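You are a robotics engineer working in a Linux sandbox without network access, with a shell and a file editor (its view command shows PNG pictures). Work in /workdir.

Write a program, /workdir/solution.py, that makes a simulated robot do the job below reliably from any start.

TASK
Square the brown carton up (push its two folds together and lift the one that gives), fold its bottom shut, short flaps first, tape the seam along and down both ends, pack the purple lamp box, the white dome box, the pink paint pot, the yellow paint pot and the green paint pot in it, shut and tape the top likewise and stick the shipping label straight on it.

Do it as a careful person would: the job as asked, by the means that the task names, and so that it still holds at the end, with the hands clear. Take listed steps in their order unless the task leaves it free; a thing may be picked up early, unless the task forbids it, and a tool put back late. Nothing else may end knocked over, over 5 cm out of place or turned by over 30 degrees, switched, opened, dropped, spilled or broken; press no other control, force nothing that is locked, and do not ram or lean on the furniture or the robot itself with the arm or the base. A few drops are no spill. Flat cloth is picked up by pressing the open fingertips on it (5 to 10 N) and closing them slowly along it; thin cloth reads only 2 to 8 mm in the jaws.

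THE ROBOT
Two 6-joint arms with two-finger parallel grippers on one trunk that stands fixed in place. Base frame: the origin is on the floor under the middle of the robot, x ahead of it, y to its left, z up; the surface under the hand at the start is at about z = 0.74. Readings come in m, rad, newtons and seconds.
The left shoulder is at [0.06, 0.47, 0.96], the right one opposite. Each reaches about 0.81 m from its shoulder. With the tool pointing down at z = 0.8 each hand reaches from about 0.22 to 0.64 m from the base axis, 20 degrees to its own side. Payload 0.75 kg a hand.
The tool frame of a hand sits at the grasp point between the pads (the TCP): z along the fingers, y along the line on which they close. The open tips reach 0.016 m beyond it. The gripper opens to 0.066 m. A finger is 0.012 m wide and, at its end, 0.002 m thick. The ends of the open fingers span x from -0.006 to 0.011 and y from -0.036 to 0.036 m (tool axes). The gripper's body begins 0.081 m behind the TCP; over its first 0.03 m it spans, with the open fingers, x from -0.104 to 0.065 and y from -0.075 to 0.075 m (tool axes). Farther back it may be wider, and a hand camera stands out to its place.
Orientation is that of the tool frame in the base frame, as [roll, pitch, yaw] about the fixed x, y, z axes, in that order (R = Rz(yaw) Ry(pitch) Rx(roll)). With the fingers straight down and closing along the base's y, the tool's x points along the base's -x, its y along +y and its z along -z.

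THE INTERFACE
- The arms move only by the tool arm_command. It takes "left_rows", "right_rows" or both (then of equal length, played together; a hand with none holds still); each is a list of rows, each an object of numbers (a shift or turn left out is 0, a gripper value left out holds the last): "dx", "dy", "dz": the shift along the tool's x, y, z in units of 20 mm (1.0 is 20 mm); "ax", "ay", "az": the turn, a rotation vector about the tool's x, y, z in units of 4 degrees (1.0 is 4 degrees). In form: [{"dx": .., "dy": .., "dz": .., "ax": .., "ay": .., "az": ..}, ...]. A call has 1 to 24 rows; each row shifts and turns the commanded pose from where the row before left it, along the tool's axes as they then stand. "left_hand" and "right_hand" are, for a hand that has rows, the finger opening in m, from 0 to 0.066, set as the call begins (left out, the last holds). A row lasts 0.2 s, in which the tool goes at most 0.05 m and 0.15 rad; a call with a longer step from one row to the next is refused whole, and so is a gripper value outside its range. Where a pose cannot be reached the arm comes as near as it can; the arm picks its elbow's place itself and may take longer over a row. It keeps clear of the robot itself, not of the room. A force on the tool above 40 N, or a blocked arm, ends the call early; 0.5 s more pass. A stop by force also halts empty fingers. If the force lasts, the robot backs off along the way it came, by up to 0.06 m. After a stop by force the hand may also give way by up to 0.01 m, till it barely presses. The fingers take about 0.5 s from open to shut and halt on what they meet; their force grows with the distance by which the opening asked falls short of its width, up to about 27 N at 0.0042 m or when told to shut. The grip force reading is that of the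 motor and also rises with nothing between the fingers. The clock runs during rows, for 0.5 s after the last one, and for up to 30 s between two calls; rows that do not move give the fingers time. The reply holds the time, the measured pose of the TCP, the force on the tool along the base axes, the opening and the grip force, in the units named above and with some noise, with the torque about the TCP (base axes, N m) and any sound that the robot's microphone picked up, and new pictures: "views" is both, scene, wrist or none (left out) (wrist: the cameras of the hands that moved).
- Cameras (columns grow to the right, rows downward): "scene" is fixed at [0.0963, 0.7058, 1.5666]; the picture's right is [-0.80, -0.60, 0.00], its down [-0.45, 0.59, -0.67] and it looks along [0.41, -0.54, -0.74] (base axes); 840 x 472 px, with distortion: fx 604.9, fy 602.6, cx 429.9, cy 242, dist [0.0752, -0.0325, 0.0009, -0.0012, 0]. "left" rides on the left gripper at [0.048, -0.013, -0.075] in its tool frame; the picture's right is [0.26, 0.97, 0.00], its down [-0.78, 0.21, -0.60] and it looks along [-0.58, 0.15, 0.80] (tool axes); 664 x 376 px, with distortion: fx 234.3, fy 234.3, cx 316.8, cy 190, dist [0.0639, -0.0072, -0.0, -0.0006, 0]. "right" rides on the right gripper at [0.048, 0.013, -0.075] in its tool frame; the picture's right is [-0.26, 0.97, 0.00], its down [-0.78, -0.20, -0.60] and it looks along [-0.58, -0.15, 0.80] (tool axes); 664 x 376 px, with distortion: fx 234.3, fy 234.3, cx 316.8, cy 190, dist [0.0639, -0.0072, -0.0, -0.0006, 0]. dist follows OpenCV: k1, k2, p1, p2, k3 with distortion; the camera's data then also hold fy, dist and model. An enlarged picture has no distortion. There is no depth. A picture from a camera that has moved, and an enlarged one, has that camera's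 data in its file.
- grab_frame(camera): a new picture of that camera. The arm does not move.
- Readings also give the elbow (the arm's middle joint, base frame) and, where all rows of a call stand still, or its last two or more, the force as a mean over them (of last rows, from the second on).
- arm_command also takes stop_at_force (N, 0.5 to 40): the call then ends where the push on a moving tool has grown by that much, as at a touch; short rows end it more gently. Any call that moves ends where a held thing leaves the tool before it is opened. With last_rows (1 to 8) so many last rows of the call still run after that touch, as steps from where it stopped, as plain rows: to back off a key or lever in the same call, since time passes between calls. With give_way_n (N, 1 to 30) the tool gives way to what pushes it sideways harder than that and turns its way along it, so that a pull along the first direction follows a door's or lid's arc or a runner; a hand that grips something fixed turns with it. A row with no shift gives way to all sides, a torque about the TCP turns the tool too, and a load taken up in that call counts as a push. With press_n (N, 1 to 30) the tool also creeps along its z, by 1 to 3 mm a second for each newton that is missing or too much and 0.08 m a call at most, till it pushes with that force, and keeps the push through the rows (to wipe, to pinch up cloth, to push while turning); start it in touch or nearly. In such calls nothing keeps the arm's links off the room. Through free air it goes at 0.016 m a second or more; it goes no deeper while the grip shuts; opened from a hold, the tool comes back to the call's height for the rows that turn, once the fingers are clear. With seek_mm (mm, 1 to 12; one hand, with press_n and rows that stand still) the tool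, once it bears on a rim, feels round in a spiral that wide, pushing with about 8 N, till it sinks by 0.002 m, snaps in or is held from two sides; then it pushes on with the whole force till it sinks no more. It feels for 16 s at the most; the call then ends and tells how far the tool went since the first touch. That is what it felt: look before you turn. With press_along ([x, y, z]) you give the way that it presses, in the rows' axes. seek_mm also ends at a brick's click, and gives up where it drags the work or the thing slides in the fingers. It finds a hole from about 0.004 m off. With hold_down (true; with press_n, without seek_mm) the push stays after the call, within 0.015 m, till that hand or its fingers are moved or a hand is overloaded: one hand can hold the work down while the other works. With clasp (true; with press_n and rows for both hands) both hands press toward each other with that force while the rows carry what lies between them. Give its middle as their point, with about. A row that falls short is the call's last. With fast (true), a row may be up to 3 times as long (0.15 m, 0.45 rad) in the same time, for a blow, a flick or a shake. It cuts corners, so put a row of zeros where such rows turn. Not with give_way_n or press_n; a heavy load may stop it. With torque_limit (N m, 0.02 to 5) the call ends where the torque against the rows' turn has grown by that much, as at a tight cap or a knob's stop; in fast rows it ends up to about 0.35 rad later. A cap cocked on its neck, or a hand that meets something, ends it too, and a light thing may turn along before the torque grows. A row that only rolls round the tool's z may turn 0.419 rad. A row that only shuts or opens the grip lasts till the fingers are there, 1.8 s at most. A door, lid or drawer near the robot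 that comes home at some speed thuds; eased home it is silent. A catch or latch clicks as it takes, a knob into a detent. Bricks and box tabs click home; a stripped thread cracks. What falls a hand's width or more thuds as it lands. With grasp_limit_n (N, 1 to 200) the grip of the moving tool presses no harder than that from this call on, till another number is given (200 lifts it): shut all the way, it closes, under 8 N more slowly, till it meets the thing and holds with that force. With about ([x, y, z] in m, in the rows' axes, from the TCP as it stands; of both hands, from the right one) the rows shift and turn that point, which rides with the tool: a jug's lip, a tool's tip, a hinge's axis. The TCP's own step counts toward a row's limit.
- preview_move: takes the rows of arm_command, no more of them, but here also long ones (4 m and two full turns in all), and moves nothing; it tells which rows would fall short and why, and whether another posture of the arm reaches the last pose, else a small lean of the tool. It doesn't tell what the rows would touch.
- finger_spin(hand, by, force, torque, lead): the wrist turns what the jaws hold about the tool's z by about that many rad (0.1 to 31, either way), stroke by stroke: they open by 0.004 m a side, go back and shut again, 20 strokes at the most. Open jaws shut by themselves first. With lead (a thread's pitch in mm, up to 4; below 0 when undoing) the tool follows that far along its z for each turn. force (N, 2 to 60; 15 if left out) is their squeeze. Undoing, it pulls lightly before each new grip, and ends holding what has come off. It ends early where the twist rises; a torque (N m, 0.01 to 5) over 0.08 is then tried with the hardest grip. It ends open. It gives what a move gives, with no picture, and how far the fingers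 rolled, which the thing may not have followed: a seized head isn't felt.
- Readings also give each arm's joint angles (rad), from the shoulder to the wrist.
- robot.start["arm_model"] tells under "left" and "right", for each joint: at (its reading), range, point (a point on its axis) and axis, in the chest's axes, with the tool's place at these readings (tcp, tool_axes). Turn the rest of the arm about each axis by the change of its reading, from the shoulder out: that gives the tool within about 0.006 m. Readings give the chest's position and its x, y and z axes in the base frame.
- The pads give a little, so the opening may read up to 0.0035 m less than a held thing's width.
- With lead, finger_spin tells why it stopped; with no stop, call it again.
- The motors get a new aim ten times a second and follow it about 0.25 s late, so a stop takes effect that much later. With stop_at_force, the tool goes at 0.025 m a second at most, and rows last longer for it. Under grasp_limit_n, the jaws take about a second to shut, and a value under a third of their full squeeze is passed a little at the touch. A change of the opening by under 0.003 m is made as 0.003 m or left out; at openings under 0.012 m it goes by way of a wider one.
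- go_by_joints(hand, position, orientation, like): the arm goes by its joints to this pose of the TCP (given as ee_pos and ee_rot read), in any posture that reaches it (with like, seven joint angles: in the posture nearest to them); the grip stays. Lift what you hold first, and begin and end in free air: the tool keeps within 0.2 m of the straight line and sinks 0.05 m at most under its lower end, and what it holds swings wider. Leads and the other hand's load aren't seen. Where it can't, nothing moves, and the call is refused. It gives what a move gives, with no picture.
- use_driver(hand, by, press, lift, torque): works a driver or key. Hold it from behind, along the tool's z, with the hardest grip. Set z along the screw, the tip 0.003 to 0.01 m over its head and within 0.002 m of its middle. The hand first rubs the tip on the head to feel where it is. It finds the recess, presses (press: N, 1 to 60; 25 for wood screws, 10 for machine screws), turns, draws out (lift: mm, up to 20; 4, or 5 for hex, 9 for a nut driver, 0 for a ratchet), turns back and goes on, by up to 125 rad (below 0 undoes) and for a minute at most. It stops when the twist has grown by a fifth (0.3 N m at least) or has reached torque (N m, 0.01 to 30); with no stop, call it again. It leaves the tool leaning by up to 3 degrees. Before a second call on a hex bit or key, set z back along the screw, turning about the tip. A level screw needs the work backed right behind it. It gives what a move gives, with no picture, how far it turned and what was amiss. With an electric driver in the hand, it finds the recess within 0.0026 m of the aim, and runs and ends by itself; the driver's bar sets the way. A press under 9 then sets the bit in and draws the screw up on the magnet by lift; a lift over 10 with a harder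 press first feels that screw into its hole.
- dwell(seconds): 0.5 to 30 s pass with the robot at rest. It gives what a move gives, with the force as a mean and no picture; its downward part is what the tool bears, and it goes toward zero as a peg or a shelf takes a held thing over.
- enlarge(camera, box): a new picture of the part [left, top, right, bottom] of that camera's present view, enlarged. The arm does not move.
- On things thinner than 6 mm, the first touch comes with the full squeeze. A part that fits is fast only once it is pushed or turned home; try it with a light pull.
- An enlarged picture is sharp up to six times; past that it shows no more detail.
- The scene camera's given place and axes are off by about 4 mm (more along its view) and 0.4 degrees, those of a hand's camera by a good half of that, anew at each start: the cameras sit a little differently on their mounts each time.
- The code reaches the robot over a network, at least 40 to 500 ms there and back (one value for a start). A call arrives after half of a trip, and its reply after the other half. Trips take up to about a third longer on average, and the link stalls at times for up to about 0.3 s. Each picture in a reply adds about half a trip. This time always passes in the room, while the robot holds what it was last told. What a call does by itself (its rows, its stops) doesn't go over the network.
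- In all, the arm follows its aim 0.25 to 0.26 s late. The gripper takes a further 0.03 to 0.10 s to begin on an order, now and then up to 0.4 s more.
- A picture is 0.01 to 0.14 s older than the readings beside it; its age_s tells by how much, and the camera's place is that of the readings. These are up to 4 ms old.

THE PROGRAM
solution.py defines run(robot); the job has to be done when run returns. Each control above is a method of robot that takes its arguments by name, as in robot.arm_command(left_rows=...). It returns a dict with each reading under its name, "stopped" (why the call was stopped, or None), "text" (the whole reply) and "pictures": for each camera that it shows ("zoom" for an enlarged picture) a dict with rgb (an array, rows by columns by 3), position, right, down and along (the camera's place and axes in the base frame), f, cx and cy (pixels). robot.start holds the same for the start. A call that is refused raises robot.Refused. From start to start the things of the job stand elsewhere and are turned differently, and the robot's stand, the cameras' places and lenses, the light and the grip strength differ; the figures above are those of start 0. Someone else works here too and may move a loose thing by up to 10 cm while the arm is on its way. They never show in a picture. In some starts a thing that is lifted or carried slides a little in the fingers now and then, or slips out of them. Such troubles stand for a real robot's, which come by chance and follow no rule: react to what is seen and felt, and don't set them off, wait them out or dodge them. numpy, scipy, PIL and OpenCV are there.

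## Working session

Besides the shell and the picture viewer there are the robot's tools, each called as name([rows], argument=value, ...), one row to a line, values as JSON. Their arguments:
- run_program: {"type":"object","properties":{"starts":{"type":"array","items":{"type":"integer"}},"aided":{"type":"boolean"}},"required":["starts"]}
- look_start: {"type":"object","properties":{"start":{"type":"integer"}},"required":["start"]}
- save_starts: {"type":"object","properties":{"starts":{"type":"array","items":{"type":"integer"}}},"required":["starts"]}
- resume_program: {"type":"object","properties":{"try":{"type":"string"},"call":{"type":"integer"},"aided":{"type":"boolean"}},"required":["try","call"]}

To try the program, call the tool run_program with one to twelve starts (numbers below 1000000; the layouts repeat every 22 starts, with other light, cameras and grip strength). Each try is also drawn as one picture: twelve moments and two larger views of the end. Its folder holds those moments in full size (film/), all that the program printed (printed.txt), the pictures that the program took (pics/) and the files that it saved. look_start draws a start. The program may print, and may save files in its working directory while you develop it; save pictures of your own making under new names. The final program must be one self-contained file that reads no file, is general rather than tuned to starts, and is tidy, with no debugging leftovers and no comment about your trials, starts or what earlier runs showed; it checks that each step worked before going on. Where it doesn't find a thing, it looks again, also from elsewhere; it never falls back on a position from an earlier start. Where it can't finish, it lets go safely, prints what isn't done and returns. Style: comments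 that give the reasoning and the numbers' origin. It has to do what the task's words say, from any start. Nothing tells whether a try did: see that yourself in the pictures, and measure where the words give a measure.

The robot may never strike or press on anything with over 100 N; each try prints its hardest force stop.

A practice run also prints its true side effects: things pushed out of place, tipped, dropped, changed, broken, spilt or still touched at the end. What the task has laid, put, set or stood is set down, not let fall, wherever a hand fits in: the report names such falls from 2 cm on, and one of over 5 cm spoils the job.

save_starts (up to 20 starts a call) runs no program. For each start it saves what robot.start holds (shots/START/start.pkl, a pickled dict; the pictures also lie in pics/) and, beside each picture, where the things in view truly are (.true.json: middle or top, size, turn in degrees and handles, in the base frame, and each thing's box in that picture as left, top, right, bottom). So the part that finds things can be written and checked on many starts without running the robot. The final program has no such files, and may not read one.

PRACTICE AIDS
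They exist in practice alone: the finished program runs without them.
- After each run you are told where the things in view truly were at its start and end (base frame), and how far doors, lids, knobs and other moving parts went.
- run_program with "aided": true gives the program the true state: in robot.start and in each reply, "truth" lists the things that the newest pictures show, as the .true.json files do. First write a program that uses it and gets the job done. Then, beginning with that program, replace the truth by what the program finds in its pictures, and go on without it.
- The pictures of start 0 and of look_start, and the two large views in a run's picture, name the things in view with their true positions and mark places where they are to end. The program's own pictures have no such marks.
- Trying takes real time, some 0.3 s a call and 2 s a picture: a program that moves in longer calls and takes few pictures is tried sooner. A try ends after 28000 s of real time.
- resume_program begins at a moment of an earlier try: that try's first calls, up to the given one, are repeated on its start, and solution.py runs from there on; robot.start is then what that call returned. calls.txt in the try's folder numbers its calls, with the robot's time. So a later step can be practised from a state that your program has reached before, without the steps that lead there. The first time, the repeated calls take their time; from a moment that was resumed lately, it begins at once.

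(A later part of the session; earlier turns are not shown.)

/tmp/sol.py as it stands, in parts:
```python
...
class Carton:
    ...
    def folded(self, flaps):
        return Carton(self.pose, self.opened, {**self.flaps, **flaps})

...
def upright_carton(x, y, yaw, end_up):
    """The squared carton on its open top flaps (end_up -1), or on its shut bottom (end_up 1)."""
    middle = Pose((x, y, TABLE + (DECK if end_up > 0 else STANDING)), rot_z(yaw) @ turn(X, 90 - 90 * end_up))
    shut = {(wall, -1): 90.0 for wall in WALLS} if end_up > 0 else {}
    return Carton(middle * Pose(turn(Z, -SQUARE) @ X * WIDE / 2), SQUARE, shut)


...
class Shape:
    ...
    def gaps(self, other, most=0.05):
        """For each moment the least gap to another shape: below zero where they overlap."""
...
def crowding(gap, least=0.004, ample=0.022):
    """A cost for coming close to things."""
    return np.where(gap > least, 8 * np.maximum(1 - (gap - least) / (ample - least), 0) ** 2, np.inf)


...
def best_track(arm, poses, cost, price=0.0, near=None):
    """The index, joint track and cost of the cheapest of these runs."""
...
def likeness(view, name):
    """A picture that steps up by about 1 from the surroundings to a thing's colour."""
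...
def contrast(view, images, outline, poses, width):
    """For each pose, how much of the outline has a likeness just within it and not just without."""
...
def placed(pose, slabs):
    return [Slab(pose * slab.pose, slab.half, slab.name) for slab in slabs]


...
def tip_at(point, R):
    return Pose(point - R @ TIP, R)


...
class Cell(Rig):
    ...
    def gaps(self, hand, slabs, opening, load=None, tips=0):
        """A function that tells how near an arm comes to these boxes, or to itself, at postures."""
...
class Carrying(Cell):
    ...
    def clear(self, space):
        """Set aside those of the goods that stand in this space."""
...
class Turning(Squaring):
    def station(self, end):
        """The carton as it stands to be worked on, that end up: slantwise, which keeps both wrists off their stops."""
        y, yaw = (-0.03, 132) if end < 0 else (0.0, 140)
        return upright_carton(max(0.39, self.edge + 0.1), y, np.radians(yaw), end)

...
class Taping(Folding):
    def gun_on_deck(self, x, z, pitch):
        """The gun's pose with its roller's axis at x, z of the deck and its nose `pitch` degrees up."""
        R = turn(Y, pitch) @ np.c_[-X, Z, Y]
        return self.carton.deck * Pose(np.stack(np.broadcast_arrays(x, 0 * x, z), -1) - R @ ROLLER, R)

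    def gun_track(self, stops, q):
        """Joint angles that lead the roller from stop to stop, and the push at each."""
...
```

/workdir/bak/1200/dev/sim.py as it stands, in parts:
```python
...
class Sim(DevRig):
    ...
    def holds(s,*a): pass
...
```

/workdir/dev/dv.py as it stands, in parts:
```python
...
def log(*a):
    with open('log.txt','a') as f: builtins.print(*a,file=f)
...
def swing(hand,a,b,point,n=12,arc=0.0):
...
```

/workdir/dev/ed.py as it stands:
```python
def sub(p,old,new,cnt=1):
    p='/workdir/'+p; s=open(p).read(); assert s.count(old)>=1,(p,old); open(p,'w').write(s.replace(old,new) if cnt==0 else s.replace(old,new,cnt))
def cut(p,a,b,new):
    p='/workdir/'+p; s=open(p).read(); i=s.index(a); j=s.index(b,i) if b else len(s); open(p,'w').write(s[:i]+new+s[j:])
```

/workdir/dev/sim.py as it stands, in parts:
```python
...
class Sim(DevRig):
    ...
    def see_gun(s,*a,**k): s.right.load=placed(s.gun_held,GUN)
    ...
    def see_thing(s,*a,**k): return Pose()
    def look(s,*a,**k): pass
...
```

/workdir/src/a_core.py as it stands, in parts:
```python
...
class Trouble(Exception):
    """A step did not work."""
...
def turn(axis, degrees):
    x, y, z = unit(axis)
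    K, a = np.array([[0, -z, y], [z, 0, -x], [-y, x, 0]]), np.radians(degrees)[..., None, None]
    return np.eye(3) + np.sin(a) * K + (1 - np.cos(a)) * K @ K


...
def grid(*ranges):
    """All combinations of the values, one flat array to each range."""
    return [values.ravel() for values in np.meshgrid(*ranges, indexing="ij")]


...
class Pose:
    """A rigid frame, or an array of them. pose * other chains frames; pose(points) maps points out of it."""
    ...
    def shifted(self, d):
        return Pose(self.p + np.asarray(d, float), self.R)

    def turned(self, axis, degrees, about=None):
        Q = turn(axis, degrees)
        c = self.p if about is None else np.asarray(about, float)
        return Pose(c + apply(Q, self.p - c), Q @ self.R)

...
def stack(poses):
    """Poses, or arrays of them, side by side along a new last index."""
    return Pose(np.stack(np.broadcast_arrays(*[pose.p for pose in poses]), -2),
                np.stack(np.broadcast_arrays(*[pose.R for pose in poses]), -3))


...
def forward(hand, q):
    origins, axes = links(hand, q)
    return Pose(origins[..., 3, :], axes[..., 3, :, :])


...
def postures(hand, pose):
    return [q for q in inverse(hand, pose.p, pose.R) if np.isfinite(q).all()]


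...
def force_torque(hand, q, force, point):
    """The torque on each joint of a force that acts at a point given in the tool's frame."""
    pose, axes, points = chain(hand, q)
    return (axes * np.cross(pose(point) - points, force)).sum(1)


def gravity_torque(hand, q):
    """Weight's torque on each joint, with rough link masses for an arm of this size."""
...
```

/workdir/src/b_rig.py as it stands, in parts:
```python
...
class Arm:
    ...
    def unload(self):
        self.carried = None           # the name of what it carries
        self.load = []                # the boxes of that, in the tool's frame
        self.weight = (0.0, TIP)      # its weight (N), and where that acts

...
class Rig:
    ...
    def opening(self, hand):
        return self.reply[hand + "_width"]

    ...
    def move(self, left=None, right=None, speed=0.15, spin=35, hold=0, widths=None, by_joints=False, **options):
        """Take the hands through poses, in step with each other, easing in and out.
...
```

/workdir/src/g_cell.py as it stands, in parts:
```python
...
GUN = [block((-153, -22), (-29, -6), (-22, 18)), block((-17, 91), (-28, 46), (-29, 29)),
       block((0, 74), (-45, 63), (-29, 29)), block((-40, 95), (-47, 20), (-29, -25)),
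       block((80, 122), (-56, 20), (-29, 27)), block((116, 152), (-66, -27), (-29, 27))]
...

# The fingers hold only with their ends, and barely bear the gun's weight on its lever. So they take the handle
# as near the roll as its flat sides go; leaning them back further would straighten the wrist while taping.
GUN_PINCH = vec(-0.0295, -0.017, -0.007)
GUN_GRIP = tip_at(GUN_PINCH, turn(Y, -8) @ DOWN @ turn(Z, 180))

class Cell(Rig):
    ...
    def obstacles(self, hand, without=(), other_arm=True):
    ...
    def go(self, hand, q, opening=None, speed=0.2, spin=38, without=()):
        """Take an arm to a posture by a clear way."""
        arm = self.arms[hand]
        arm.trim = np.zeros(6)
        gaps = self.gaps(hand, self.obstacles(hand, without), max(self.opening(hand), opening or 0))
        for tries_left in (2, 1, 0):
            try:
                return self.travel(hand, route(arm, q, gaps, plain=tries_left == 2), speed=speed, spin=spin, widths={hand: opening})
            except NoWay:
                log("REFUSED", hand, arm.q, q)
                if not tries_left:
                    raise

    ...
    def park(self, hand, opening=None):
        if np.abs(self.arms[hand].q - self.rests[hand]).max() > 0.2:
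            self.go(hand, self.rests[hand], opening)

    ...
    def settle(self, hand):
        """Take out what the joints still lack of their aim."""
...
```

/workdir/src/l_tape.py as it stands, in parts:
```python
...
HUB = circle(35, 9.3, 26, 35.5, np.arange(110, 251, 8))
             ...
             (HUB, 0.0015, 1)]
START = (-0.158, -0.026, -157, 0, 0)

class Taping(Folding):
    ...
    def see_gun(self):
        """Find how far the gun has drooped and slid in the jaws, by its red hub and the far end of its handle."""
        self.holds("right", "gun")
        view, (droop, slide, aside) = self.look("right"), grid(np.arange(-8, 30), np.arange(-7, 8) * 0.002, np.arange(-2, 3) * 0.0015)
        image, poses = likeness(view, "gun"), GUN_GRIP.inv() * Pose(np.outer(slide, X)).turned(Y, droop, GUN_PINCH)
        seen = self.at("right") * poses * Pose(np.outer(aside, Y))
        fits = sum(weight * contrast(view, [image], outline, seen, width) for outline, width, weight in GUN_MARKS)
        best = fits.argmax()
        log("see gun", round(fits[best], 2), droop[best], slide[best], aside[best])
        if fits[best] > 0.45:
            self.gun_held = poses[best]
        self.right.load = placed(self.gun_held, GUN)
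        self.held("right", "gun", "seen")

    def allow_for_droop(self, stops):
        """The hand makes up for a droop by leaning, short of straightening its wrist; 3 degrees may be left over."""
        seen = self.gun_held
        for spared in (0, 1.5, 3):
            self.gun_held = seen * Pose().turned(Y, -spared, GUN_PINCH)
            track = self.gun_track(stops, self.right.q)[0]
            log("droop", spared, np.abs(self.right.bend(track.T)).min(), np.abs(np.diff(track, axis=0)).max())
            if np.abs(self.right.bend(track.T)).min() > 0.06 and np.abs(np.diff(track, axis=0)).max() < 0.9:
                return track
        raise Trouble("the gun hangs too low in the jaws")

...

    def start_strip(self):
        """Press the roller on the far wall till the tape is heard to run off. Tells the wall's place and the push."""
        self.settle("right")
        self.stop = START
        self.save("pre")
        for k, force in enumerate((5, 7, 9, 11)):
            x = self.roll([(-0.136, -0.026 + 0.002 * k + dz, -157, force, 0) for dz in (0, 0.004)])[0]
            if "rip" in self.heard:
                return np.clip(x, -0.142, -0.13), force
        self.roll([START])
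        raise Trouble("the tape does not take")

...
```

```bash
cd /workdir && python - <<'E'
import cv2,numpy as np
ims=[cv2.imread(f) for f in ('runs/084_start22/film/11_1357s.png','runs/084_start31/film/11_1549s.png','runs/084_start29/film/11_'+__import__('glob').glob('runs/084_start29/film/11_*')[0].split('11_')[1],__import__('glob').glob('runs/084_start32/film/11_*')[0])]
print([i.shape for i in ims])
M=np.vstack([np.hstack(ims[:2]),np.hstack(ims[2:])]); cv2.imwrite('v/m1.png',M); print(M.shape)
E
awk '/^=== 4/{f=1} /^=== 5/{f=0} f' runs/084_start29/log.txt | grep "roller\|heard" | sed 's/  */ /g' | cut -c1-150
```

```text
[(400, 640, 3), (400, 640, 3), (400, 640, 3), (400, 640, 3)]
(800, 1280, 3)
 [ -0.136 -0.022 -157. 5. 0. ] n=156 roller=[-136. -1.4 -17.6] pitch=-156 t6=-0.19 F=[-8. -4. -8.] gunc=[1. 2. 5.] w=0.0218 C=[0.335, -0.079, 0.876] -
 call 157 None ['heard: rip']
 [ -0.136 -0.02 -157. 7. 0. ] n=157 roller=[-135.5 -0.6 -16.6] pitch=-157 t6=-0.20 F=[-7. -2. -8.] gunc=[2. 2. 5.] w=0.0218 C=[0.335, -0.078, 0.877] -
 call 158 None ['heard: rip']
 [ -0.135 0.008 -145. 5. 0. ] n=158 roller=[-125.7 0.1 16.8] pitch=-146 t6=0.08 F=[-3. -5. -7.] gunc=[1. 2. 5.] w=0.0218 C=[0.335, -0.078, 0.877] -46.
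 [ -0.107 0.019 -108. 0. 0. ] n=160 roller=[-109.1 0.3 25.3] pitch=-108 t6=0.09 F=[-3. -6. -5.] gunc=[-0. 2. 5.] w=0.0218 C=[0.335, -0.078, 0.876] -46
 call 161 None ['heard: rip']
 [ -0.101 0.012 -98. 0. -7. ] n=161 roller=[-110.9 2.4 13.2] pitch=-96 t6=0.11 F=[-2. -6. -1.] gunc=[-1. 3. 5.] w=0.0218 C=[0.335, -0.078, 0.876] -46.
 call 162 None ['heard: rip']
 [ -0.03 0.013 -90. 0. -7. ] n=162 roller=[-33.3 4. 13.9] pitch=-89 t6=-0.13 F=[-0. 2. -4.] gunc=[-0. 2. 5.] w=0.0218 C=[0.335, -0.078, 0.876] -46.0
 call 168 None ['heard: rip']
 call 169 None ['heard: snap']
 [ 0.112 0.013 -64. 0. -7. ] n=169 roller=[116.6 1.2 10.5] pitch=-65 t6=-0.23 F=[-4. 4. -3.] gunc=[-2. 0. 5.] w=0.0218 C=[0.335, -0.078, 0.876] -46.0
 [ 0.144 -0.01 -28. 0. 0. ] n=171 roller=[146.5 0.8 -6.5] pitch=-29 t6=-0.03 F=[-6. 6. -5.] gunc=[-2. -1. 5.] w=0.0218 C=[0.335, -0.078, 0.876] -46.0
 call 172 None ['heard: rip']
 [ 0.136 -0.01 -27. -6. 0. ] n=172 roller=[132.9 0.3 4.4] pitch=-26 t6=0.18 F=[13. -5. -4.] gunc=[-1. -0. 5.] w=0.0218 C=[0.335, -0.078, 0.876] -46.0
 [ 0.133 -0.044 -27. -6. 0. ] n=173 roller=[137.6 -5.2 -2.1] pitch=-23 t6=-0.52 F=[13. -3. 10.] gunc=[-2. -2. 4.] w=0.0218 C=[0.335, -0.079, 0.876] -4
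 call 174 None ['heard: rip']
 [ 0.133 -0.044 -36. -3.5 0. ] n=174 roller=[133.5 -1.2 -19.9] pitch=-37 t6=0.15 F=[ 5. -2. -4.] gunc=[-1. 1. 4.] w=0.0222 C=[0.335, -0.079, 0.876] -4
 call 175 None ['heard: snap']
 [ 0.133 -0.044 -44. -3.5 0. ] n=175 roller=[131.4 0.2 -38.9] pitch=-44 t6=0.18 F=[ 9. -6. -6.] gunc=[-0. 2. 3.] w=0.0222 C=[0.335, -0.079, 0.876] -46
 [ 0.168 -0.035 -44. 0. 0. ] n=176 roller=[170.1 -0.4 -31.5] pitch=-45 t6=-0.03 F=[-6. 5. -4.] gunc=[-1. 1. 4.] w=0.0222 C=[0.335, -0.079, 0.876] -46.
```

View /workdir/v/m1.png

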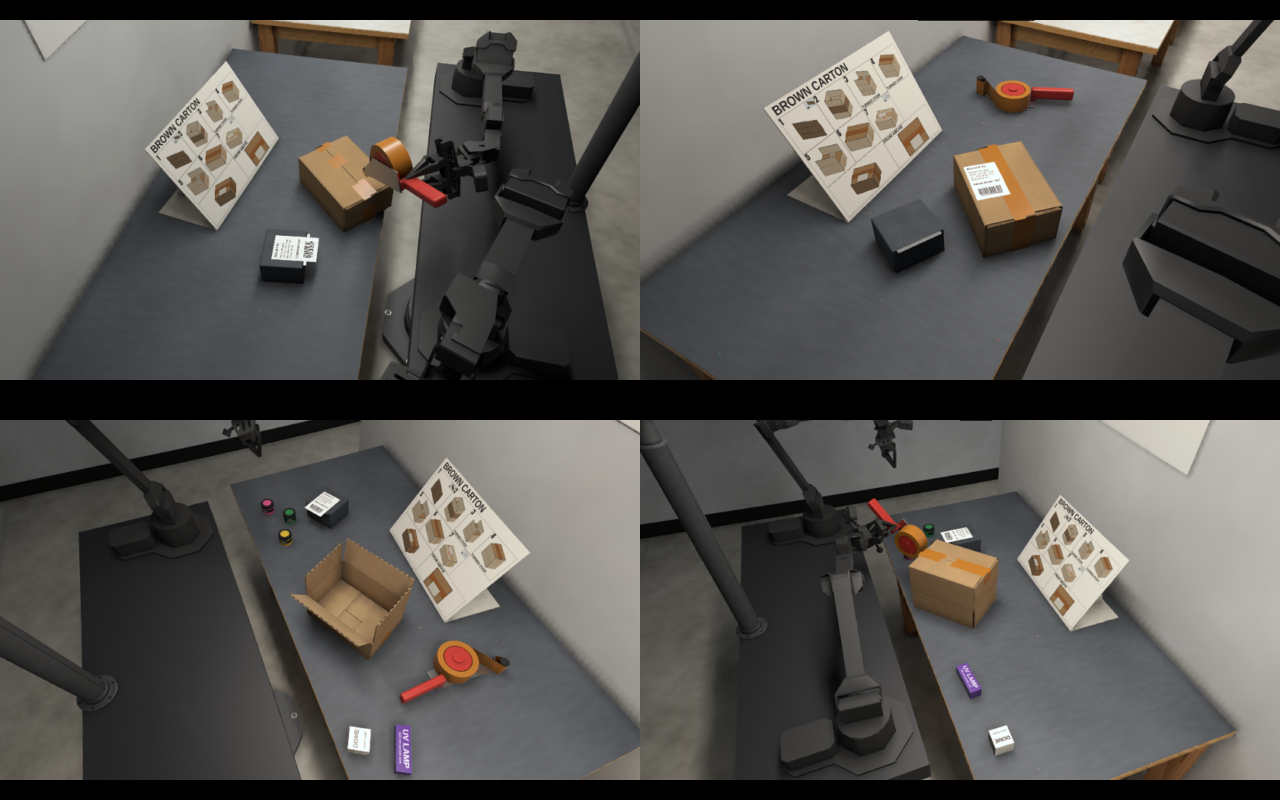

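```bash
cd /workdir && sed -n '492,497p' runs/084_start22/log.txt | cut -c1-260; tail -9 runs/084_start22/calls.txt; tail -22 runs/084_start22/log.txt | grep -v "\^\^" | cut -c1-150 | grep File; python - <<'E'
import pickle,numpy as np
np.set_printoptions(precision=2,suppress=True,linewidth=200)
for run,lo in (('084_start22',511),('084_start32',279)):
    f=open(f'runs/{run}/rec.pkl','rb')
    while True:
        try: r=pickle.load(f)
        except EOFError: break
        for h,_,read,aim,drive,w,F,T,n in r:
            if h=='right' and lo<=n<lo+9: print(n,read,'err deg',np.degrees(read-aim),F)
E
cat dev/sim.py | head -60; cat dev/t_all.py
```

```text
[trouble] n=511 t=1339.2
   l p=[0.448 0.079 0.858] e=[ 5 -2 18] a=[-1.6 -1.   0.5] F=[ 0  1 17] w=0.0 eq=[-0.3 -1.6 -0.3  0.7  0.2  0. ] q=[0.6  0.76 1.18 0.6  1.21 1.14]
   r p=[0.226 0.194 0.928] e=[-1 -3 13] a=[-1.3 -1.1 -0.8] F=[ 1 -9  2] w=0.0236 eq=[ 0.3 -1.5  0.5  1.1 -0.9 -3.1] q=[ 1.57  1.01  1.    1.37 -1.03 -2.28]
   CARTON  n=511: c=[0.47, 0.069, 0.792] yaw=-46.0 tilt=90 Fb=90 Lb=90 Bt=90 Ft=90 Lt=96 Rt=94 Lw=88
   call 517 stopped in row 8 (right hand): the arm was blocked; the commanded pose is now the measured one ['heard: snap', 'stopped in row 8 (right hand): the arm was blocked; the commanded pose is now the measured one']
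Traceback (most recent call last):
510 1335.3 s arm_command
511 1339.2 s arm_command
512 1340.6 s arm_command
513 1342.8 s arm_command
514 1345.9 s arm_command
515 1349.2 s arm_command
516 1352.4 s arm_command
517 1356.1 s arm_command
518 1357.0 s go_by_joints
  File "/workdir/src/p_job.py", line 28, in withdraw
  File "/workdir/src/l_tape.py", line 101, in put_gun_back
  File "/workdir/src/g_cell.py", line 104, in go
  File "/workdir/src/b_rig.py", line 155, in travel
  File "/workdir/src/b_rig.py", line 186, in move
  File "/workdir/src/b_rig.py", line 140, in play
  File "/workdir/src/b_rig.py", line 148, in after_stop
511 [ 1.58  1.01  0.99  1.32 -1.01 -2.26] err deg [ 0.31 -1.53  0.46  1.1  -0.91 -3.06] [1.0, -9.4, 2.3]
512 [ 1.59  1.01  0.99  1.32 -1.01 -2.26] err deg [ 0.42 -1.53  0.34  1.1  -0.91 -3.12] [0.2, -8.3, 1.8]
513 [ 1.59  1.02  0.99  1.32 -1.01 -2.26] err deg [ 0.42 -1.41  0.23  1.1  -0.91 -3.12] [0.7, -7.9, 1.9]
514 [ 1.59  0.9   0.98  1.43 -1.   -2.41] err deg [ 0.34 -0.91  0.1   2.1  -0.32 -1.39] [1.1, -0.2, -8.4]
515 [ 1.59  0.89  0.98  1.43 -1.   -2.41] err deg [ 0.34 -1.08 -0.07  2.21 -0.32 -1.39] [0.5, 2.2, -6.2]
516 [ 1.59  0.89  0.98  1.43 -1.   -2.41] err deg [ 0.46 -1.2  -0.19  2.21 -0.44 -1.39] [0.1, 2.8, -6.8]
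517 [ 1.59  0.89  0.84  1.57 -0.98 -2.66] err deg [0.34 4.18 0.66 0.96 0.18 1.5 ] [0.4, 3.1, -3.3]
518 [ 1.59  0.89  0.84  1.58 -0.97 -2.66] err deg [ 0.    0.    0.    0.74  0.23 -0.11] [-0.2, 3.5, -6.3]
279 [ 1.11  0.23  1.57  1.54 -0.46 -1.72] err deg [ 0.   -0.8  -0.48 -0.06 -0.28 -0.86] [-1.6, -5.8, 2.1]
280 [ 1.34  0.45  1.27  1.7  -0.74 -2.06] err deg [-0.21 -0.89 -0.46  0.17  0.05 -2.09] [0.0, -5.3, 1.6]
281 [ 1.48  0.7   0.95  1.72 -0.94 -2.4 ] err deg [ 0.25 -0.14 -0.1   1.37 -0.17 -0.32] [-0.8, -8.8, -5.5]
282 [ 1.55  0.99  0.63  1.68 -1.05 -2.69] err deg [ 0.07  0.51 -1.27  1.76 -0.28 -1.11] [0.0, -12.5, -4.4]
283 [ 1.54  0.99  0.71  1.65 -1.04 -2.69] err deg [ 0.98  2.02 -0.49  1.65  0.13  0.51] [-2.9, 19.8, -6.9]
284 [ 1.54  0.99  0.82  1.58 -1.03 -2.55] err deg [1.05 1.34 0.38 1.21 0.5  1.41] [-2.7, 11.7, -4.0]
285 [ 1.52  0.99  0.89  1.59 -1.   -2.46] err deg [ 1.52  8.01 -3.51  1.33 -0.96 -3.03] [0.3, -9.3, -3.6]
286 [ 1.52  0.99  0.89  1.61 -1.   -2.46] err deg [ 0.    0.    0.    0.97  0.   -0.17] [1.0, 9.1, -7.3]
287 [ 1.52  0.99  0.89  1.61 -1.   -2.46] err deg [ 0.   -0.11  0.    0.97  0.   -0.17] [0.1, 8.4, -7.0]
# the job with no robot: arms go where they are told, things are where they are believed
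import sys,os; sys.path.insert(0,'/workdir/dev'); os.makedirs('/tmp/dry',exist_ok=True); os.chdir('/tmp/dry')
import dv
from dv import *
LAY=pickle.load(open('/workdir/st/layouts.pkl','rb'))
class Sim(DevRig):
    def __init__(s,k):
        L=LAY[k]; s.T={}; s.heard=''; s.n=0; s.rows=0; s.trail=[]; s.halt=True; s.arms={h:Arm(h) for h in HANDS}; s.left,s.right=s.arms['left'],s.arms['right']
        s.scene=View({**L['eye'],'rgb':np.zeros((472,840,3),np.uint8)}); s.scene_fix=Pose(); s.blank(); s.reply={'clock':0}
        s.rests={h:s.resting(h) for h in HANDS}
        for h,a in s.arms.items(): a.q=s.rests[h]; a.sent=a.aim; a.width=OPEN
        s.call('x'); s.things={n:Pose(*p) for n,p in L['things'].items()}; s.carton=flat_carton(*L['flat']); s.bound_table()
    def call(s,name,**a):
        for h in HANDS:
            s.reply[h+'_joint angles']=np.insert(s.arms[h].q,2,0); s.reply[h+'_width']=s.arms[h].width; s.reply[h+'_force']=0
        s.rows+=len(a.get('left_rows',a.get('right_rows',[]))); s.n+=1; s.reply.update(stopped=None,text=''); s.heard+='rip snap'; return s.reply
    def note(s,*a): pass
    def save(s,*a): pass
    def see_carton(s,*a,**k): pass
    def held(s,*a): pass
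    def has(s,*a): return True
    def pinches(s,*a): pass
    def see_gun(s,*a,**k): s.right.load=placed(s.gun_held,GUN)
    def feel_table(s,*a): return dict.fromkeys(HANDS,0.0)
    def look_round(s): [s.park(h) for h in HANDS]
    def bear(s,*a,**k): return (Squaring.bear(s,*a,**k),0.41-0.01*(a[0][-1][0]==21))[1]
    def play(s,tracks,*a,**k):
        for h,t in tracks.items(): s.trail+=[(getattr(s,'k',0),h,q,s.arms[h].width,s.arms[h].load) for q in t[::2]]
        return Rig.play(s,tracks,*a,**k)
    def at(s,hand): return forward(hand,getattr(s,'rest_on',{}).get(hand,s.joints(hand)))
    def see_thing(s,*a,**k): return Pose()
    def look(s,*a,**k): pass
dv.likeness=lambda *a:None
dv.contrast=lambda v,i,o,poses,w:1-np.linalg.norm(poses.p-poses.p.mean(0),axis=1)
dv.snap=dv.roll=lambda *a,**k:None
dv.find_thing=lambda n,v,last=None:last if n=="label" and last.p[2]>0.83 else None
Arm.pressing=lambda s,q,*a:q
def plot(g,extra=(),txt=''):
    im=np.full((300,520,3),255,np.uint8); P=lambda p:(int((0.7-p[1])*370),int((0.9-p[0])*370))
    for x in np.arange(0.2,0.81,0.1): cv2.line(im,P((x,-0.7)),P((x,0.7)),(225,225,225),1)
    for y in np.arange(-0.6,0.61,0.1): cv2.line(im,P((0.1,y)),P((0.9,y)),(225,225,225) if abs(y)>.01 else (150,150,150),1)
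    cv2.line(im,P((g.edge,-0.7)),P((g.edge,0.7)),(255,150,150),1)
    def draw(slabs,col):
        for b in slabs: cv2.polylines(im,[cv2.convexHull(np.array([P(c) for c in b.corners()]))],True,col,1)
    for slabs,col in extra: draw(slabs,col)
    C={'pink':(255,100,160),'yellow':(220,190,0),'green':(0,150,0),'lamp':(130,0,200),'dome':(0,150,200),'gun':(255,0,0)}
    for n,p in g.things.items(): draw(placed(p,PARTS[n]),C.get(n,(0,0,0)))
    draw(g.carton.slabs(),(170,120,60)); cv2.putText(im,txt,(5,20),0,0.55,(0,0,0),1); cv2.rectangle(im,(0,0),(519,299),(0,0,0)); return im
from sim import *
import faulthandler; faulthandler.dump_traceback_later(int(os.environ.get("TO",500)),exit=True)
import traceback
os.makedirs(f'/tmp/dry/{os.getpid()}',exist_ok=True); os.chdir(f'/tmp/dry/{os.getpid()}')
ks=[int(a) for a in sys.argv[1:]] or range(20)
for k in ks:
    open('log.txt','w'); g=Sim(k); t0=time.time(); msg='ok'
    try: work(g)
    except (RuntimeError,Trouble) as e: msg=f'step {g.k} '+[l for l in open('log.txt') if l.startswith('TROUBLE')][-1].strip()
    L=open('log.txt').read(); open(f'/tmp/dry/log{k}.txt','w').write(L); L=L.splitlines()
    pickle.dump((g.trail,g.edge),open(f'/tmp/dry/trail{k}.pkl','wb'))
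    print(k,msg,g.n,'calls',round(g.rows*0.2),'s',f'{time.time()-t0:.0f}s',[l.split()[1] for l in L if l.startswith('clear')],
      'stand',[l.split()[1][0]+l.split()[2][:4] for l in L if l.startswith('stand')],'lay',[l.split()[2][0]+l.split()[3][:4] for l in L if l.startswith('lay down')],
      'flap',[round(float(l.split()[3])) for l in L if l.startswith('flap')],'hold',[round(float(l.split()[1])) for l in L if l.startswith('hold')],flush=True)
```

```bash
cd /workdir && cat > dev/t_gun3.py <<'E'
from sim import *
g=Sim(2); arm=g.right
def tq(q,held): return gravity_torque('right',q)[1]+force_torque('right',q,-Z*4.3,held((0.015,-0.003,-0.002)))[1]
for q in ([1.59,0.89,0.84,1.57,-0.98,-2.66],[1.52,0.99,0.89,1.59,-1.,-2.46],[1.55,0.99,0.63,1.68,-1.05,-2.69]): print('blocked at',tq(np.array(q),GUN_GRIP.inv()))
middle=(-0.03,0.012,-90,0,0)
stops=[START,(-0.136,-0.007,-157,0,0),(-0.124,0.02,-130,0,0),(-0.105,0.012,-105,0,0),middle,(0.03,0.012,-78,0,0),(0.11,0.012,-60,0,0),(0.13,0.005,-45,0,0),(0.144,-0.01,-27,0,0),(0.136,-0.044,-27,0,0),(0.15,-0.044,-50,0,0),(0.175,-0.035,-50,0,0)]
for end,x,y,yaw in [(-1,.39,-.03,132),(-1,.43,-.03,132),(-1,.39,-.06,132),(1,.39,0,140),(1,.43,0,140),(1,.39,-.03,132),(1,.39,-.03,140),(1,.43,-.03,140)]:
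    g.carton=upright_carton(x,y,np.radians(yaw),end)
    for px,lean in ((-29.5,-8),(-33,0),(-35,8),(-38,16)):
        grip=tip_at(vec(px,-17,-7)/1000,turn(Y,lean)@DOWN@turn(Z,180)); g.gun_held=grip.inv()
        try:
            q=min(postures('right',g.gun_on_deck(np.array(START[0]),*START[1:3])*grip),key=lambda q:abs(q[3]))
            T=g.gun_track(stops,q)[0]
        except Trouble as e: print(end,x,y,yaw,lean,e); continue
        gap=g.gaps('right',ROOM,0.022,placed(g.gun_held,GUN))(T)
        t=[tq(q,g.gun_held) for q in T]
        print(end,x,y,yaw,'lean',lean,'tq %.2f %.2f'%(t[0],max(t[20:],key=abs)),'q3min %.2f bend %.2f step %.2f'%(T[:,2].min(),np.abs(T[:,4]).min(),np.abs(np.diff(T,axis=0)).max()),'q4',np.round([T[:,3].min(),T[:,3].max()],2),'q6',np.round([T[:,5].min(),T[:,5].max()],2),'gap %.3f'%gap.min())
E
cd dev && python t_gun3.py; cd ..; python - <<'E'
import pickle,glob,numpy as np,sys
sys.path.insert(0,'/workdir/dev')
from dv import *
held=GUN_GRIP.inv()
def tq(q): return gravity_torque('right',q)[1]+force_torque('right',q,-Z*4.3,held((0.015,-0.003,-0.002)))[1]
R=[]
for run in glob.glob('runs/08[14]_*'):
    f=open(f'{run}/rec.pkl','rb'); last=None
    while True:
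        try: r=pickle.load(f)
        except EOFError: break
        for h,_,read,aim,drive,w,F,T,n in r:
            if h=='right' and w[0]>4:
                if last is not None and abs(aim[1]-last[1])>0.03: R.append((abs(tq(read)),np.sign(aim[1]-last[1]),np.degrees(read-aim)[1]))
                last=aim
R=np.array(R)
for lo in np.arange(2,11,0.5):
    for s in (-1,1):
        m=(R[:,0]>=lo)&(R[:,0]<lo+.5)&(R[:,1]==s)
        if m.any(): print(lo,'up' if s<0 else 'down',m.sum(),np.round(np.percentile(R[m,2],[0,25,50,75,100]),1))
E
```

```text
blocked at 11.467064749993591
blocked at 11.542781097568627
blocked at 11.728340318940944
-1 0.39 -0.03 132 lean -8 tq 9.10 10.72 q3min 1.14 bend 0.27 step 0.25 q4 [-1.    1.47] q6 [-2.34  1.75] gap 0.040
-1 0.39 -0.03 132 lean 0 tq 8.99 10.51 q3min 1.29 bend 0.49 step 0.13 q4 [-0.72  1.24] q6 [-2.15  1.59] gap 0.040
-1 0.39 -0.03 132 lean 8 tq 8.94 10.34 q3min 1.41 bend 0.73 step 0.10 q4 [-0.48  1.01] q6 [-1.95  1.44] gap 0.040
-1 0.39 -0.03 132 lean 16 tq 8.94 10.24 q3min 1.49 bend 0.85 step 0.09 q4 [-0.25  0.75] q6 [-1.74  1.32] gap 0.040
-1 0.43 -0.03 132 lean -8 tq 9.85 10.81 q3min 1.15 bend 0.23 step 0.26 q4 [-1.08  1.44] q6 [-2.32  1.85] gap 0.040
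-1 0.43 -0.03 132 lean 0 tq 9.73 10.61 q3min 1.29 bend 0.46 step 0.13 q4 [-0.78  1.19] q6 [-2.12  1.67] gap 0.040
-1 0.43 -0.03 132 lean 8 tq 9.66 10.46 q3min 1.40 bend 0.69 step 0.10 q4 [-0.53  0.94] q6 [-1.9   1.51] gap 0.040
-1 0.43 -0.03 132 lean 16 tq 9.65 10.39 q3min 1.47 bend 0.80 step 0.09 q4 [-0.29  0.66] q6 [-1.67  1.36] gap 0.040
-1 0.39 -0.06 132 lean -8 tq 8.99 10.10 q3min 1.34 bend 0.27 step 0.26 q4 [-1.07  1.42] q6 [-2.23  1.78] gap 0.040
-1 0.39 -0.06 132 lean 0 tq 8.87 9.89 q3min 1.46 bend 0.50 step 0.14 q4 [-0.8   1.19] q6 [-2.06  1.62] gap 0.040
-1 0.39 -0.06 132 lean 8 tq 8.80 9.74 q3min 1.57 bend 0.74 step 0.10 q4 [-0.56  0.96] q6 [-1.87  1.48] gap 0.040
-1 0.39 -0.06 132 lean 16 tq 8.79 9.66 q3min 1.64 bend 0.91 step 0.08 q4 [-0.33  0.7 ] q6 [-1.67  1.36] gap 0.040
1 0.39 0 140 lean -8 tq 10.43 10.66 q3min 1.32 bend 0.49 step 0.13 q4 [-1.01  1.23] q6 [-2.02  1.78] gap -0.002
1 0.39 0 140 lean 0 tq 10.32 10.51 q3min 1.43 bend 0.71 step 0.10 q4 [-0.79  0.99] q6 [-1.83  1.62] gap -0.002
1 0.39 0 140 lean 8 tq 10.24 10.42 q3min 1.51 bend 0.92 step 0.09 q4 [-0.56  0.74] q6 [-1.64  1.48] gap -0.002
1 0.39 0 140 lean 16 tq 10.22 10.38 q3min 1.57 bend 0.97 step 0.09 q4 [-0.34  0.51] q6 [-1.47  1.36] gap -0.007
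1 0.43 0 140 lean -8 tq 11.12 10.73 q3min 1.22 bend 0.45 step 0.14 q4 [-1.1   1.16] q6 [-1.99  1.93] gap -0.002
1 0.43 0 140 lean 0 tq 10.99 10.61 q3min 1.32 bend 0.67 step 0.11 q4 [-0.86  0.91] q6 [-1.78  1.74] gap -0.002
1 0.43 0 140 lean 8 tq 10.90 10.53 q3min 1.39 bend 0.87 step 0.09 q4 [-0.62  0.65] q6 [-1.58  1.57] gap -0.002
1 0.43 0 140 lean 16 tq 10.86 10.51 q3min 1.43 bend 0.93 step 0.09 q4 [-0.39  0.42] q6 [-1.41  1.43] gap -0.007
1 0.39 -0.03 132 lean -8 tq 9.42 10.89 q3min 1.19 bend 0.54 step 0.13 q4 [-0.89  1.34] q6 [-2.13  1.6 ] gap -0.002
1 0.39 -0.03 132 lean 0 tq 9.33 10.71 q3min 1.32 bend 0.77 step 0.10 q4 [-0.67  1.13] q6 [-1.95  1.47] gap -0.002
1 0.39 -0.03 132 lean 8 tq 9.29 10.57 q3min 1.42 bend 0.98 step 0.09 q4 [-0.45  0.9 ] q6 [-1.77  1.36] gap -0.002
1 0.39 -0.03 132 lean 16 tq 9.30 10.50 q3min 1.49 bend 0.99 step 0.09 q4 [-0.24  0.66] q6 [-1.59  1.28] gap -0.007
1 0.39 -0.03 140 lean -8 tq 10.29 10.09 q3min 1.48 bend 0.52 step 0.13 q4 [-1.07  1.18] q6 [-1.93  1.79] gap -0.002
1 0.39 -0.03 140 lean 0 tq 10.16 9.96 q3min 1.56 bend 0.74 step 0.10 q4 [-0.85  0.95] q6 [-1.75  1.64] gap -0.002
1 0.39 -0.03 140 lean 8 tq 10.07 9.87 q3min 1.63 bend 0.96 step 0.09 q4 [-0.62  0.71] q6 [-1.58  1.5 ] gap -0.002
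1 0.39 -0.03 140 lean 16 tq 10.04 9.85 q3min 1.67 bend 1.04 step 0.09 q4 [-0.41  0.49] q6 [-1.42  1.39] gap -0.007
1 0.43 -0.03 140 lean -8 tq 10.98 10.17 q3min 1.24 bend 0.48 step 0.14 q4 [-1.14  1.11] q6 [-1.89  1.93] gap -0.002
1 0.43 -0.03 140 lean 0 tq 10.84 10.06 q3min 1.35 bend 0.70 step 0.11 q4 [-0.91  0.86] q6 [-1.7   1.76] gap -0.002
1 0.43 -0.03 140 lean 8 tq 10.74 9.99 q3min 1.43 bend 0.91 step 0.09 q4 [-0.68  0.61] q6 [-1.52  1.6 ] gap -0.002
1 0.43 -0.03 140 lean 16 tq 10.69 9.98 q3min 1.47 bend 1.00 step 0.09 q4 [-0.45  0.4 ] q6 [-1.36  1.46] gap -0.007
5.0 up 1 [0.1 0.1 0.1 0.1 0.1]
5.5 up 1 [0.3 0.3 0.3 0.3 0.3]
5.5 down 2 [0.2 0.2 0.3 0.3 0.3]
6.5 up 3 [-0.1 -0.   0.1  0.3  0.6]
7.0 up 10 [-1.7 -1.1  0.   0.1  0.3]
7.0 down 3 [-0.1 -0.1 -0.  -0.  -0. ]
7.5 up 26 [-0.9 -0.4 -0.   0.2  0.4]
7.5 down 13 [-1.3 -0.8 -0.3  0.   0.4]
8.0 up 33 [-1.1  0.   0.2  0.3  0.5]
8.0 down 22 [-0.7 -0.2 -0.   0.2  0.4]
8.5 up 50 [-1.1 -0.2  0.2  0.3  0.6]
8.5 down 27 [-1.2 -0.6  0.1  0.1  0.5]
9.0 up 40 [-0.8 -0.2 -0.   0.2  0.4]
9.0 down 55 [-0.9 -0.2  0.1  0.2  0.5]
9.5 up 31 [-2.6 -0.2  0.1  0.2  0.6]
9.5 down 41 [-1.4 -0.   0.1  0.2  0.5]
10.0 up 46 [-3.4 -0.2  0.1  0.2  0.7]
10.0 down 23 [-2.  -0.3 -0.1  0.1  0.3]
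10.5 up 12 [-2.8 -2.2 -0.3  0.   0.3]
10.5 down 24 [-2.  -0.5 -0.2 -0.1  0.1]
```

```bash
cd /workdir && mkdir -p bak/1520 && cp -r src dev/*.py bak/1520/
cat dev/ed.py; python - <<'E'
import sys; sys.path.insert(0,'/workdir/dev')
from ed import *
sub('src/g_cell.py','''# The fingers hold only with their ends, and barely bear the gun's weight on its lever. So they take the handle
# as near the roll as its flat sides go; leaning them back further would straighten the wrist while taping.
GUN_PINCH = vec(-0.0295, -0.017, -0.007)
GUN_GRIP = tip_at(GUN_PINCH, turn(Y, -8) @ DOWN @ turn(Z, 180))''','''# The fingers take the gun's handle as near the roll as they fit, to keep the lever of its weight short.
GUN_PINCH = vec(-0.033, -0.017, -0.007)
GUN_GRIP = tip_at(GUN_PINCH, DOWN @ turn(Z, 180))''')
sub('src/g_cell.py','''        gaps = self.gaps(hand, self.obstacles(hand, without), max(self.opening(hand), opening or 0))
        for tries_left''','''        clear = self.gaps(hand, self.obstacles(hand, without), max(self.opening(hand), opening or 0))

        def gaps(q):
            """The gun has to stay on edge, so tipping it by more than 25 degrees counts as coming close."""
            return np.minimum(clear(q), 0.067 - 0.1 * np.abs(forward(hand, q).R[:, 2, 2])) if arm.carried == "gun" else clear(q)
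        for tries_left''')
cut('src/l_tape.py','    def allow_for_droop(self','    def start_strip(self','''    def plan_gun(self, gun):
        """The posture over the lying gun, and the hand's poses on it and as it is rolled up on edge.

        Lifted flat, the gun would twist in all but the strongest grip; so its roller stays on the table meanwhile."""
        # The wrist stays bent upward, as in taping. For that the forearm's roll has to be off its stop, so the fingers come aslant.
        slant, grip = np.arange(0, 19, 2), self.gun_held.inv()
        on = gun * Pose().turned(X, slant, GUN_PINCH) * grip
        rolled = [gun * Pose().turned(X, angle, HEEL).turned(Y, angle ** 2 / 330, HEEL) * grip
                  for angle in np.maximum(slant, np.c_[[0, 25, 40, 55, 70]])]
        steps = stack([on * Pose(-Z * 0.08), on, *rolled, rolled[-1].shifted(Z * 0.05)])
        gaps = self.gaps("right", self.obstacles("right", ["gun"])[1:], 0.04, load=())
        i, track, cost = best_track(self.right, steps, lambda q, k: np.where(q[:, 4] < 0, crowding(gaps(q)), np.inf), slant / 2)
        log("gun", slant[i], cost, track[1], track[-1])
        return track, [steps[i, k] for k in range(1, len(track))]

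    def take_gun(self):
        arm, planned = self.right, self.things["gun"]
        track, way = self.plan_gun(planned)
        self.go("right", track[0], 0.05)
        take = self.see_thing("gun", "right") * way[0]
        # The fingers come down well behind the roll, and from there its hub shows just how far to go on.
        back = planned.R @ (-0.008 * X)
        self.move(right=[take.shifted(back) * Pose(-Z * 0.05), take.shifted(back)], speed=0.08)
        self.settle("right")
        view, shifts = self.look("right"), np.stack(grid(np.arange(-16, 17) * 0.0005, np.arange(-8, 9) * 0.001, [0]), -1)
        fits = contrast(view, [likeness(view, "gun")], HUB, self.things["gun"] * Pose(shifts), 0.001)
        log("hub", fits.max(), shifts[fits.argmax()])
        if fits.max() < 0.25:
            raise Trouble("the gun was moved")
        gun = self.things["gun"] * Pose(shifts[fits.argmax()])
        way = [gun * planned.inv() * pose for pose in way]
        self.move(right=way[0], speed=0.03)
        self.settle("right")
        self.grip("right", 0.0)
        self.move(right=way[1], speed=0.02)
        self.grip("right", 0.0)       # now that the handle lies true in the jaws
        self.holds("right", "gun")
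        self.held("right", "gun", "gripped")
        self.taken = (self.things.pop("gun"), track[0], track[1])
        if not self.gun_home or (self.gun_home.gap(gun)[0] > 0.04 and "gun" not in self.fallen):
            self.gun_home = gun
        arm.carried, arm.load, arm.weight = "gun", placed(self.gun_held, GUN), (4.3, self.gun_held((0.015, -0.003, -0.002)))
        self.move(right=way[2:], speed=0.06, spin=25)

    def put_gun_back(self):
        arm = self.right
        self.see_gun()
        track, way = self.plan_gun(self.gun_home)
        self.go("right", track[-1])
        self.holds("right", "gun")
        self.move(right=way[-2:0:-1], speed=0.06, spin=25)
        self.held("right", "gun", "down")
        arm.unload()
        self.things["gun"], self.gun_held = self.gun_home, GUN_GRIP.inv()
        self.move(right=way[0], speed=0.02, widths={"right": 0.03})
        self.grip("right", 0.05)
        self.move(right=way[0] * Pose(-Z * 0.07), speed=0.08)

''')
sub('src/l_tape.py','START = (-0.158','HEEL = vec(0.140, -0.062, -0.029)        # where the roller\'s rim meets the table as the gun is rolled up\nSTART = (-0.158')
sub('src/l_tape.py','np.arange(-8, 30)','np.arange(-12, 48)')
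E
cat > dev/t_gun4.py <<'E'
from sim import *
for k in range(20):
    open('log.txt','w'); g=Sim(k); g.carton=g.station(-1).folded({(w,-1):90 for w in WALLS}); g.clear(WORK_SPACE); g.park('right'); g.park('left')
    t0=time.time()
    try:
        g.take_gun()
        q=min(postures("right", g.gun_on_deck(np.array(START[0]), *START[1:3]) * GUN_GRIP), key=lambda q: abs(q[3]))
        n=len(g.trail); g.go('right',q); tip=max(abs(forward('right',t[2]).R[2,2]) for t in g.trail[n:]); r=len(g.trail)-n; e=''
    except Trouble as x: e=x; tip=r=0
    print(k,np.round(g.gun_home.p[:2],2) if g.gun_home else '',[l.strip() for l in open('log.txt') if l.startswith(('gun','route'))],round(tip,2),r,e,round(time.time()-t0,1))
E
cd dev && python t_gun4.py
```

```text
def sub(p,old,new,cnt=1):
    p='/workdir/'+p; s=open(p).read(); assert s.count(old)>=1,(p,old); open(p,'w').write(s.replace(old,new) if cnt==0 else s.replace(old,new,cnt))
def cut(p,a,b,new):
    p='/workdir/'+p; s=open(p).read(); i=s.index(a); j=s.index(b,i) if b else len(s); open(p,'w').write(s[:i]+new+s[j:])
0  [] 0 0 the right hand finds no room 0.0
1  [] 0 0 the right hand finds no room 0.0
2 [ 0.52 -0.34] ['gun 10 6.631558547595626 [ 0.1754  0.5697  1.7581 -2.9008 -0.8099 -0.0605] [-0.2811  0.7785  1.4226 -2.1065 -1.7037 -0.4686]'] 0.33 17  0.4
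3  [] 0 0 the right hand finds no room 0.0
4  [] 0 0 the right hand finds no room 0.0
5 [ 0.51 -0.32] ['gun 10 6.64591396363771 [ 0.2432  0.5519  1.7931 -2.9001 -0.7512  0.1748] [-0.2678  0.639   1.7088 -1.9868 -1.5094 -0.5329]'] 0.33 20  0.2
6  [] 0 0 the right hand finds no room 0.0
7  [] 0 0 the right hand finds no room 0.0
8  [] 0 0 the right hand finds no room 0.0
9  [] 0 0 the right hand finds no room 0.0
10  [] 0 0 the right hand finds no room 0.0
11  [] 0 0 the right hand finds no room 0.0
12  [] 0 0 the right hand finds no room 0.0
13  [] 0 0 the right hand finds no room 0.0
14  [] 0 0 the right hand finds no room 0.0Traceback (most recent call last):
  File "/workdir/dev/t_gun4.py", line 3, in <module>
    open('log.txt','w'); g=Sim(k); g.carton=g.station(-1).folded({(w,-1):90 for w in WALLS}); g.clear(WORK_SPACE); g.park('right'); g.park('left')
                                                                                              ~~~~~~~^^^^^^^^^^^^
  File "/workdir/src/h_carry.py", line 113, in clear
    self.carry(name, spots[best], price[best], leans=(-20, 0, 20))
    ~~~~~~~~~~^^^^^^^^^^^^^^^^^^^^^^^^^^^^^^^^^^^^^^^^^^^^^^^^^^^^
  File "/workdir/src/h_carry.py", line 87, in carry
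    hand, opening, grip, pick, place = self.plan_carry(name, goals, price, aside, leans)
                                       ~~~~~~~~~~~~~~~^^^^^^^^^^^^^^^^^^^^^^^^^^^^^^^^^^
  File "/workdir/src/h_carry.py", line 38, in plan_carry
    raise Trouble(f"neither hand can move the {name}")
dv.Trouble: neither hand can move the yellow
```

```bash
cd /workdir && python - <<'E'
import sys; sys.path.insert(0,'/workdir/dev')
from ed import *
cut('src/l_tape.py','        slant, grip = np.arange','        steps = stack([on','''        slant, swing = grid(np.arange(0, 19, 2), [0, -0.15, -0.3, -0.45, -0.6])
        grip = self.gun_held.inv()
        on = gun * Pose().turned(X, slant, GUN_PINCH) * grip
        rolled = [gun * Pose().turned(X, angle, HEEL).turned(Y, angle ** 2 / 330, HEEL).turned(Z, swing * (angle - slant), HEEL) * grip
                  for angle in np.maximum(slant, np.c_[[0, 25, 40, 55, 70]])]
''')
sub('src/l_tape.py','np.inf), slant / 2)','np.inf), slant / 2 - swing)')
sub('src/l_tape.py','log("gun", slant[i], cost','log("gun", slant[i], swing[i], round(cost, 1)')
sub('dev/t_gun4.py',"g.carton=g.station(-1).folded({(w,-1):90 for w in WALLS}); g.clear(WORK_SPACE);","g.clear(WORK_SPACE); g.carton=g.station(-1).folded({(w,-1):90 for w in WALLS});")
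sub('dev/t_gun4.py',"for k in range(20):","np.set_printoptions(precision=2)\nfor k in range(20):")
sub('dev/t_gun4.py',"    t0=time.time()\n","    t0=time.time(); G=g.things['gun']; print(np.round(G.p[:2],2),round(np.degrees(np.arctan2(G.R[1,0],G.R[0,0]))),end=' ')\n")
sub('dev/t_gun4.py',"np.round(g.gun_home.p[:2],2) if g.gun_home else '',","")
E
cd dev && python t_gun4.py
```

```text
[ 0.6  -0.36] 13 0 ['gun 12 -0.3 7.8 [ 0.08  0.82  1.27 -2.91 -1.09 -0.26] [-0.21  0.95  1.07 -1.97 -1.62 -0.23]'] 0.33 20  0.2
[ 0.44 -0.42] 5 1 ['gun 10 -0.15 6.8 [-0.04  0.38  2.13 -2.86 -0.67 -0.35] [-0.51  0.59  1.81 -2.18 -1.65 -0.67]'] 0.33 24  0.2
[ 0.52 -0.34] 4 2 ['gun 10 0.0 6.6 [ 0.18  0.57  1.76 -2.9  -0.81 -0.06] [-0.28  0.78  1.42 -2.11 -1.7  -0.47]'] 0.33 17  0.4
[ 0.62 -0.39] 24 3 ['gun 12 -0.6 8.4 [ 0.02  0.91  1.08 -2.94 -1.24 -0.48] [-0.18  0.92  1.12 -1.91 -1.49 -0.2 ]'] 0.33 20  0.2
[ 0.56 -0.36] 1 4 ['gun 10 -0.15 6.9 [ 0.11  0.65  1.59 -2.92 -0.89 -0.05] [-0.29  0.77  1.44 -1.98 -1.56 -0.4 ]'] 0.33 20  0.2
[ 0.51 -0.32] -6 5 ['gun 10 0.0 6.6 [ 0.24  0.55  1.79 -2.9  -0.75  0.17] [-0.27  0.64  1.71 -1.99 -1.51 -0.53]'] 0.33 20  0.2
[ 0.6  -0.45] 4 6 ['gun 12 -0.6 8.1 [-0.09  0.78  1.35 -2.9  -1.06 -0.28] [-0.3   0.73  1.52 -1.75 -1.25 -0.35]'] 0.33 20  0.2
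[ 0.63 -0.26] 11 7 ['gun 12 -0.3 7.9 [ 0.26  0.98  0.95 -2.92 -1.21 -0.01] [-0.02  0.98  1.01 -1.88 -1.44 -0.13]'] 0.33 21  0.2
[ 0.54 -0.34] 11 8 ['gun 10 -0.15 6.9 [ 0.15  0.63  1.64 -2.92 -0.89 -0.18] [-0.24  0.81  1.36 -2.05 -1.66 -0.41]'] 0.33 20  0.2
[ 0.54 -0.47] 24 9 ['gun 14 -0.6 9.2 [-0.16  0.71  1.49 -2.91 -1.09 -0.7 ] [-0.37  0.78  1.42 -2.01 -1.6  -0.41]'] 0.33 20  0.2
[ 0.56 -0.39] 10 10 ['gun 10 -0.3 7.1 [ 0.05  0.68  1.55 -2.93 -0.95 -0.25] [-0.28  0.79  1.4  -1.98 -1.56 -0.38]'] 0.33 20  0.3
[ 0.56 -0.34] 10 11 ['gun 10 -0.15 6.9 [ 0.16  0.69  1.52 -2.93 -0.95 -0.15] [-0.22  0.86  1.25 -2.03 -1.66 -0.34]'] 0.33 20  0.3
[ 0.59 -0.44] 12 12 ['gun 12 -0.45 8.1 [-0.08  0.78  1.35 -2.91 -1.08 -0.41] [-0.34  0.86  1.26 -1.95 -1.55 -0.3 ]'] 0.32 16  0.8
[ 0.51 -0.34] 10 13 ['gun 10 -0.15 6.8 [ 0.17  0.56  1.77 -2.9  -0.82 -0.17] [-0.24  0.72  1.53 -2.05 -1.61 -0.48]'] 0.33 20  0.2
[ 0.64 -0.38] 10 14 ['gun 12 -0.45 8.0 [ 0.03  0.92  1.07 -2.92 -1.19 -0.23] [-0.21  0.93  1.11 -1.88 -1.44 -0.18]'] 0.33 20  0.2
[ 0.64 -0.35] -12 15 ['gun 12 0.0 7.5 [ 0.13  0.85  1.2  -2.91 -1.03  0.23] [-0.27  0.92  1.14 -1.94 -1.54 -0.23]'] 0.33 20  0.2
[ 0.58 -0.24] 17 16 ['gun 12 -0.15 7.7 [ 0.31  0.83  1.24 -2.9  -1.08 -0.1 ] [-0.02  1.    0.97 -1.98 -1.67 -0.19]'] 0.32 20  0.2
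[ 0.55 -0.31] 7 17 ['gun 10 -0.15 6.9 [ 0.22  0.67  1.56 -2.92 -0.91 -0.04] [-0.18  0.78  1.42 -1.98 -1.56 -0.39]'] 0.33 20  0.2
[ 0.56 -0.34] 10 18 ['gun 10 -0.15 6.9 [ 0.16  0.69  1.52 -2.93 -0.95 -0.15] [-0.22  0.86  1.25 -2.03 -1.66 -0.34]'] 0.33 20  0.2
[ 0.55 -0.31] 4 19 ['gun 10 0.0 6.7 [ 0.22  0.67  1.56 -2.92 -0.9   0.01] [-0.21  0.86  1.26 -2.06 -1.7  -0.37]'] 0.32 20  0.4
```

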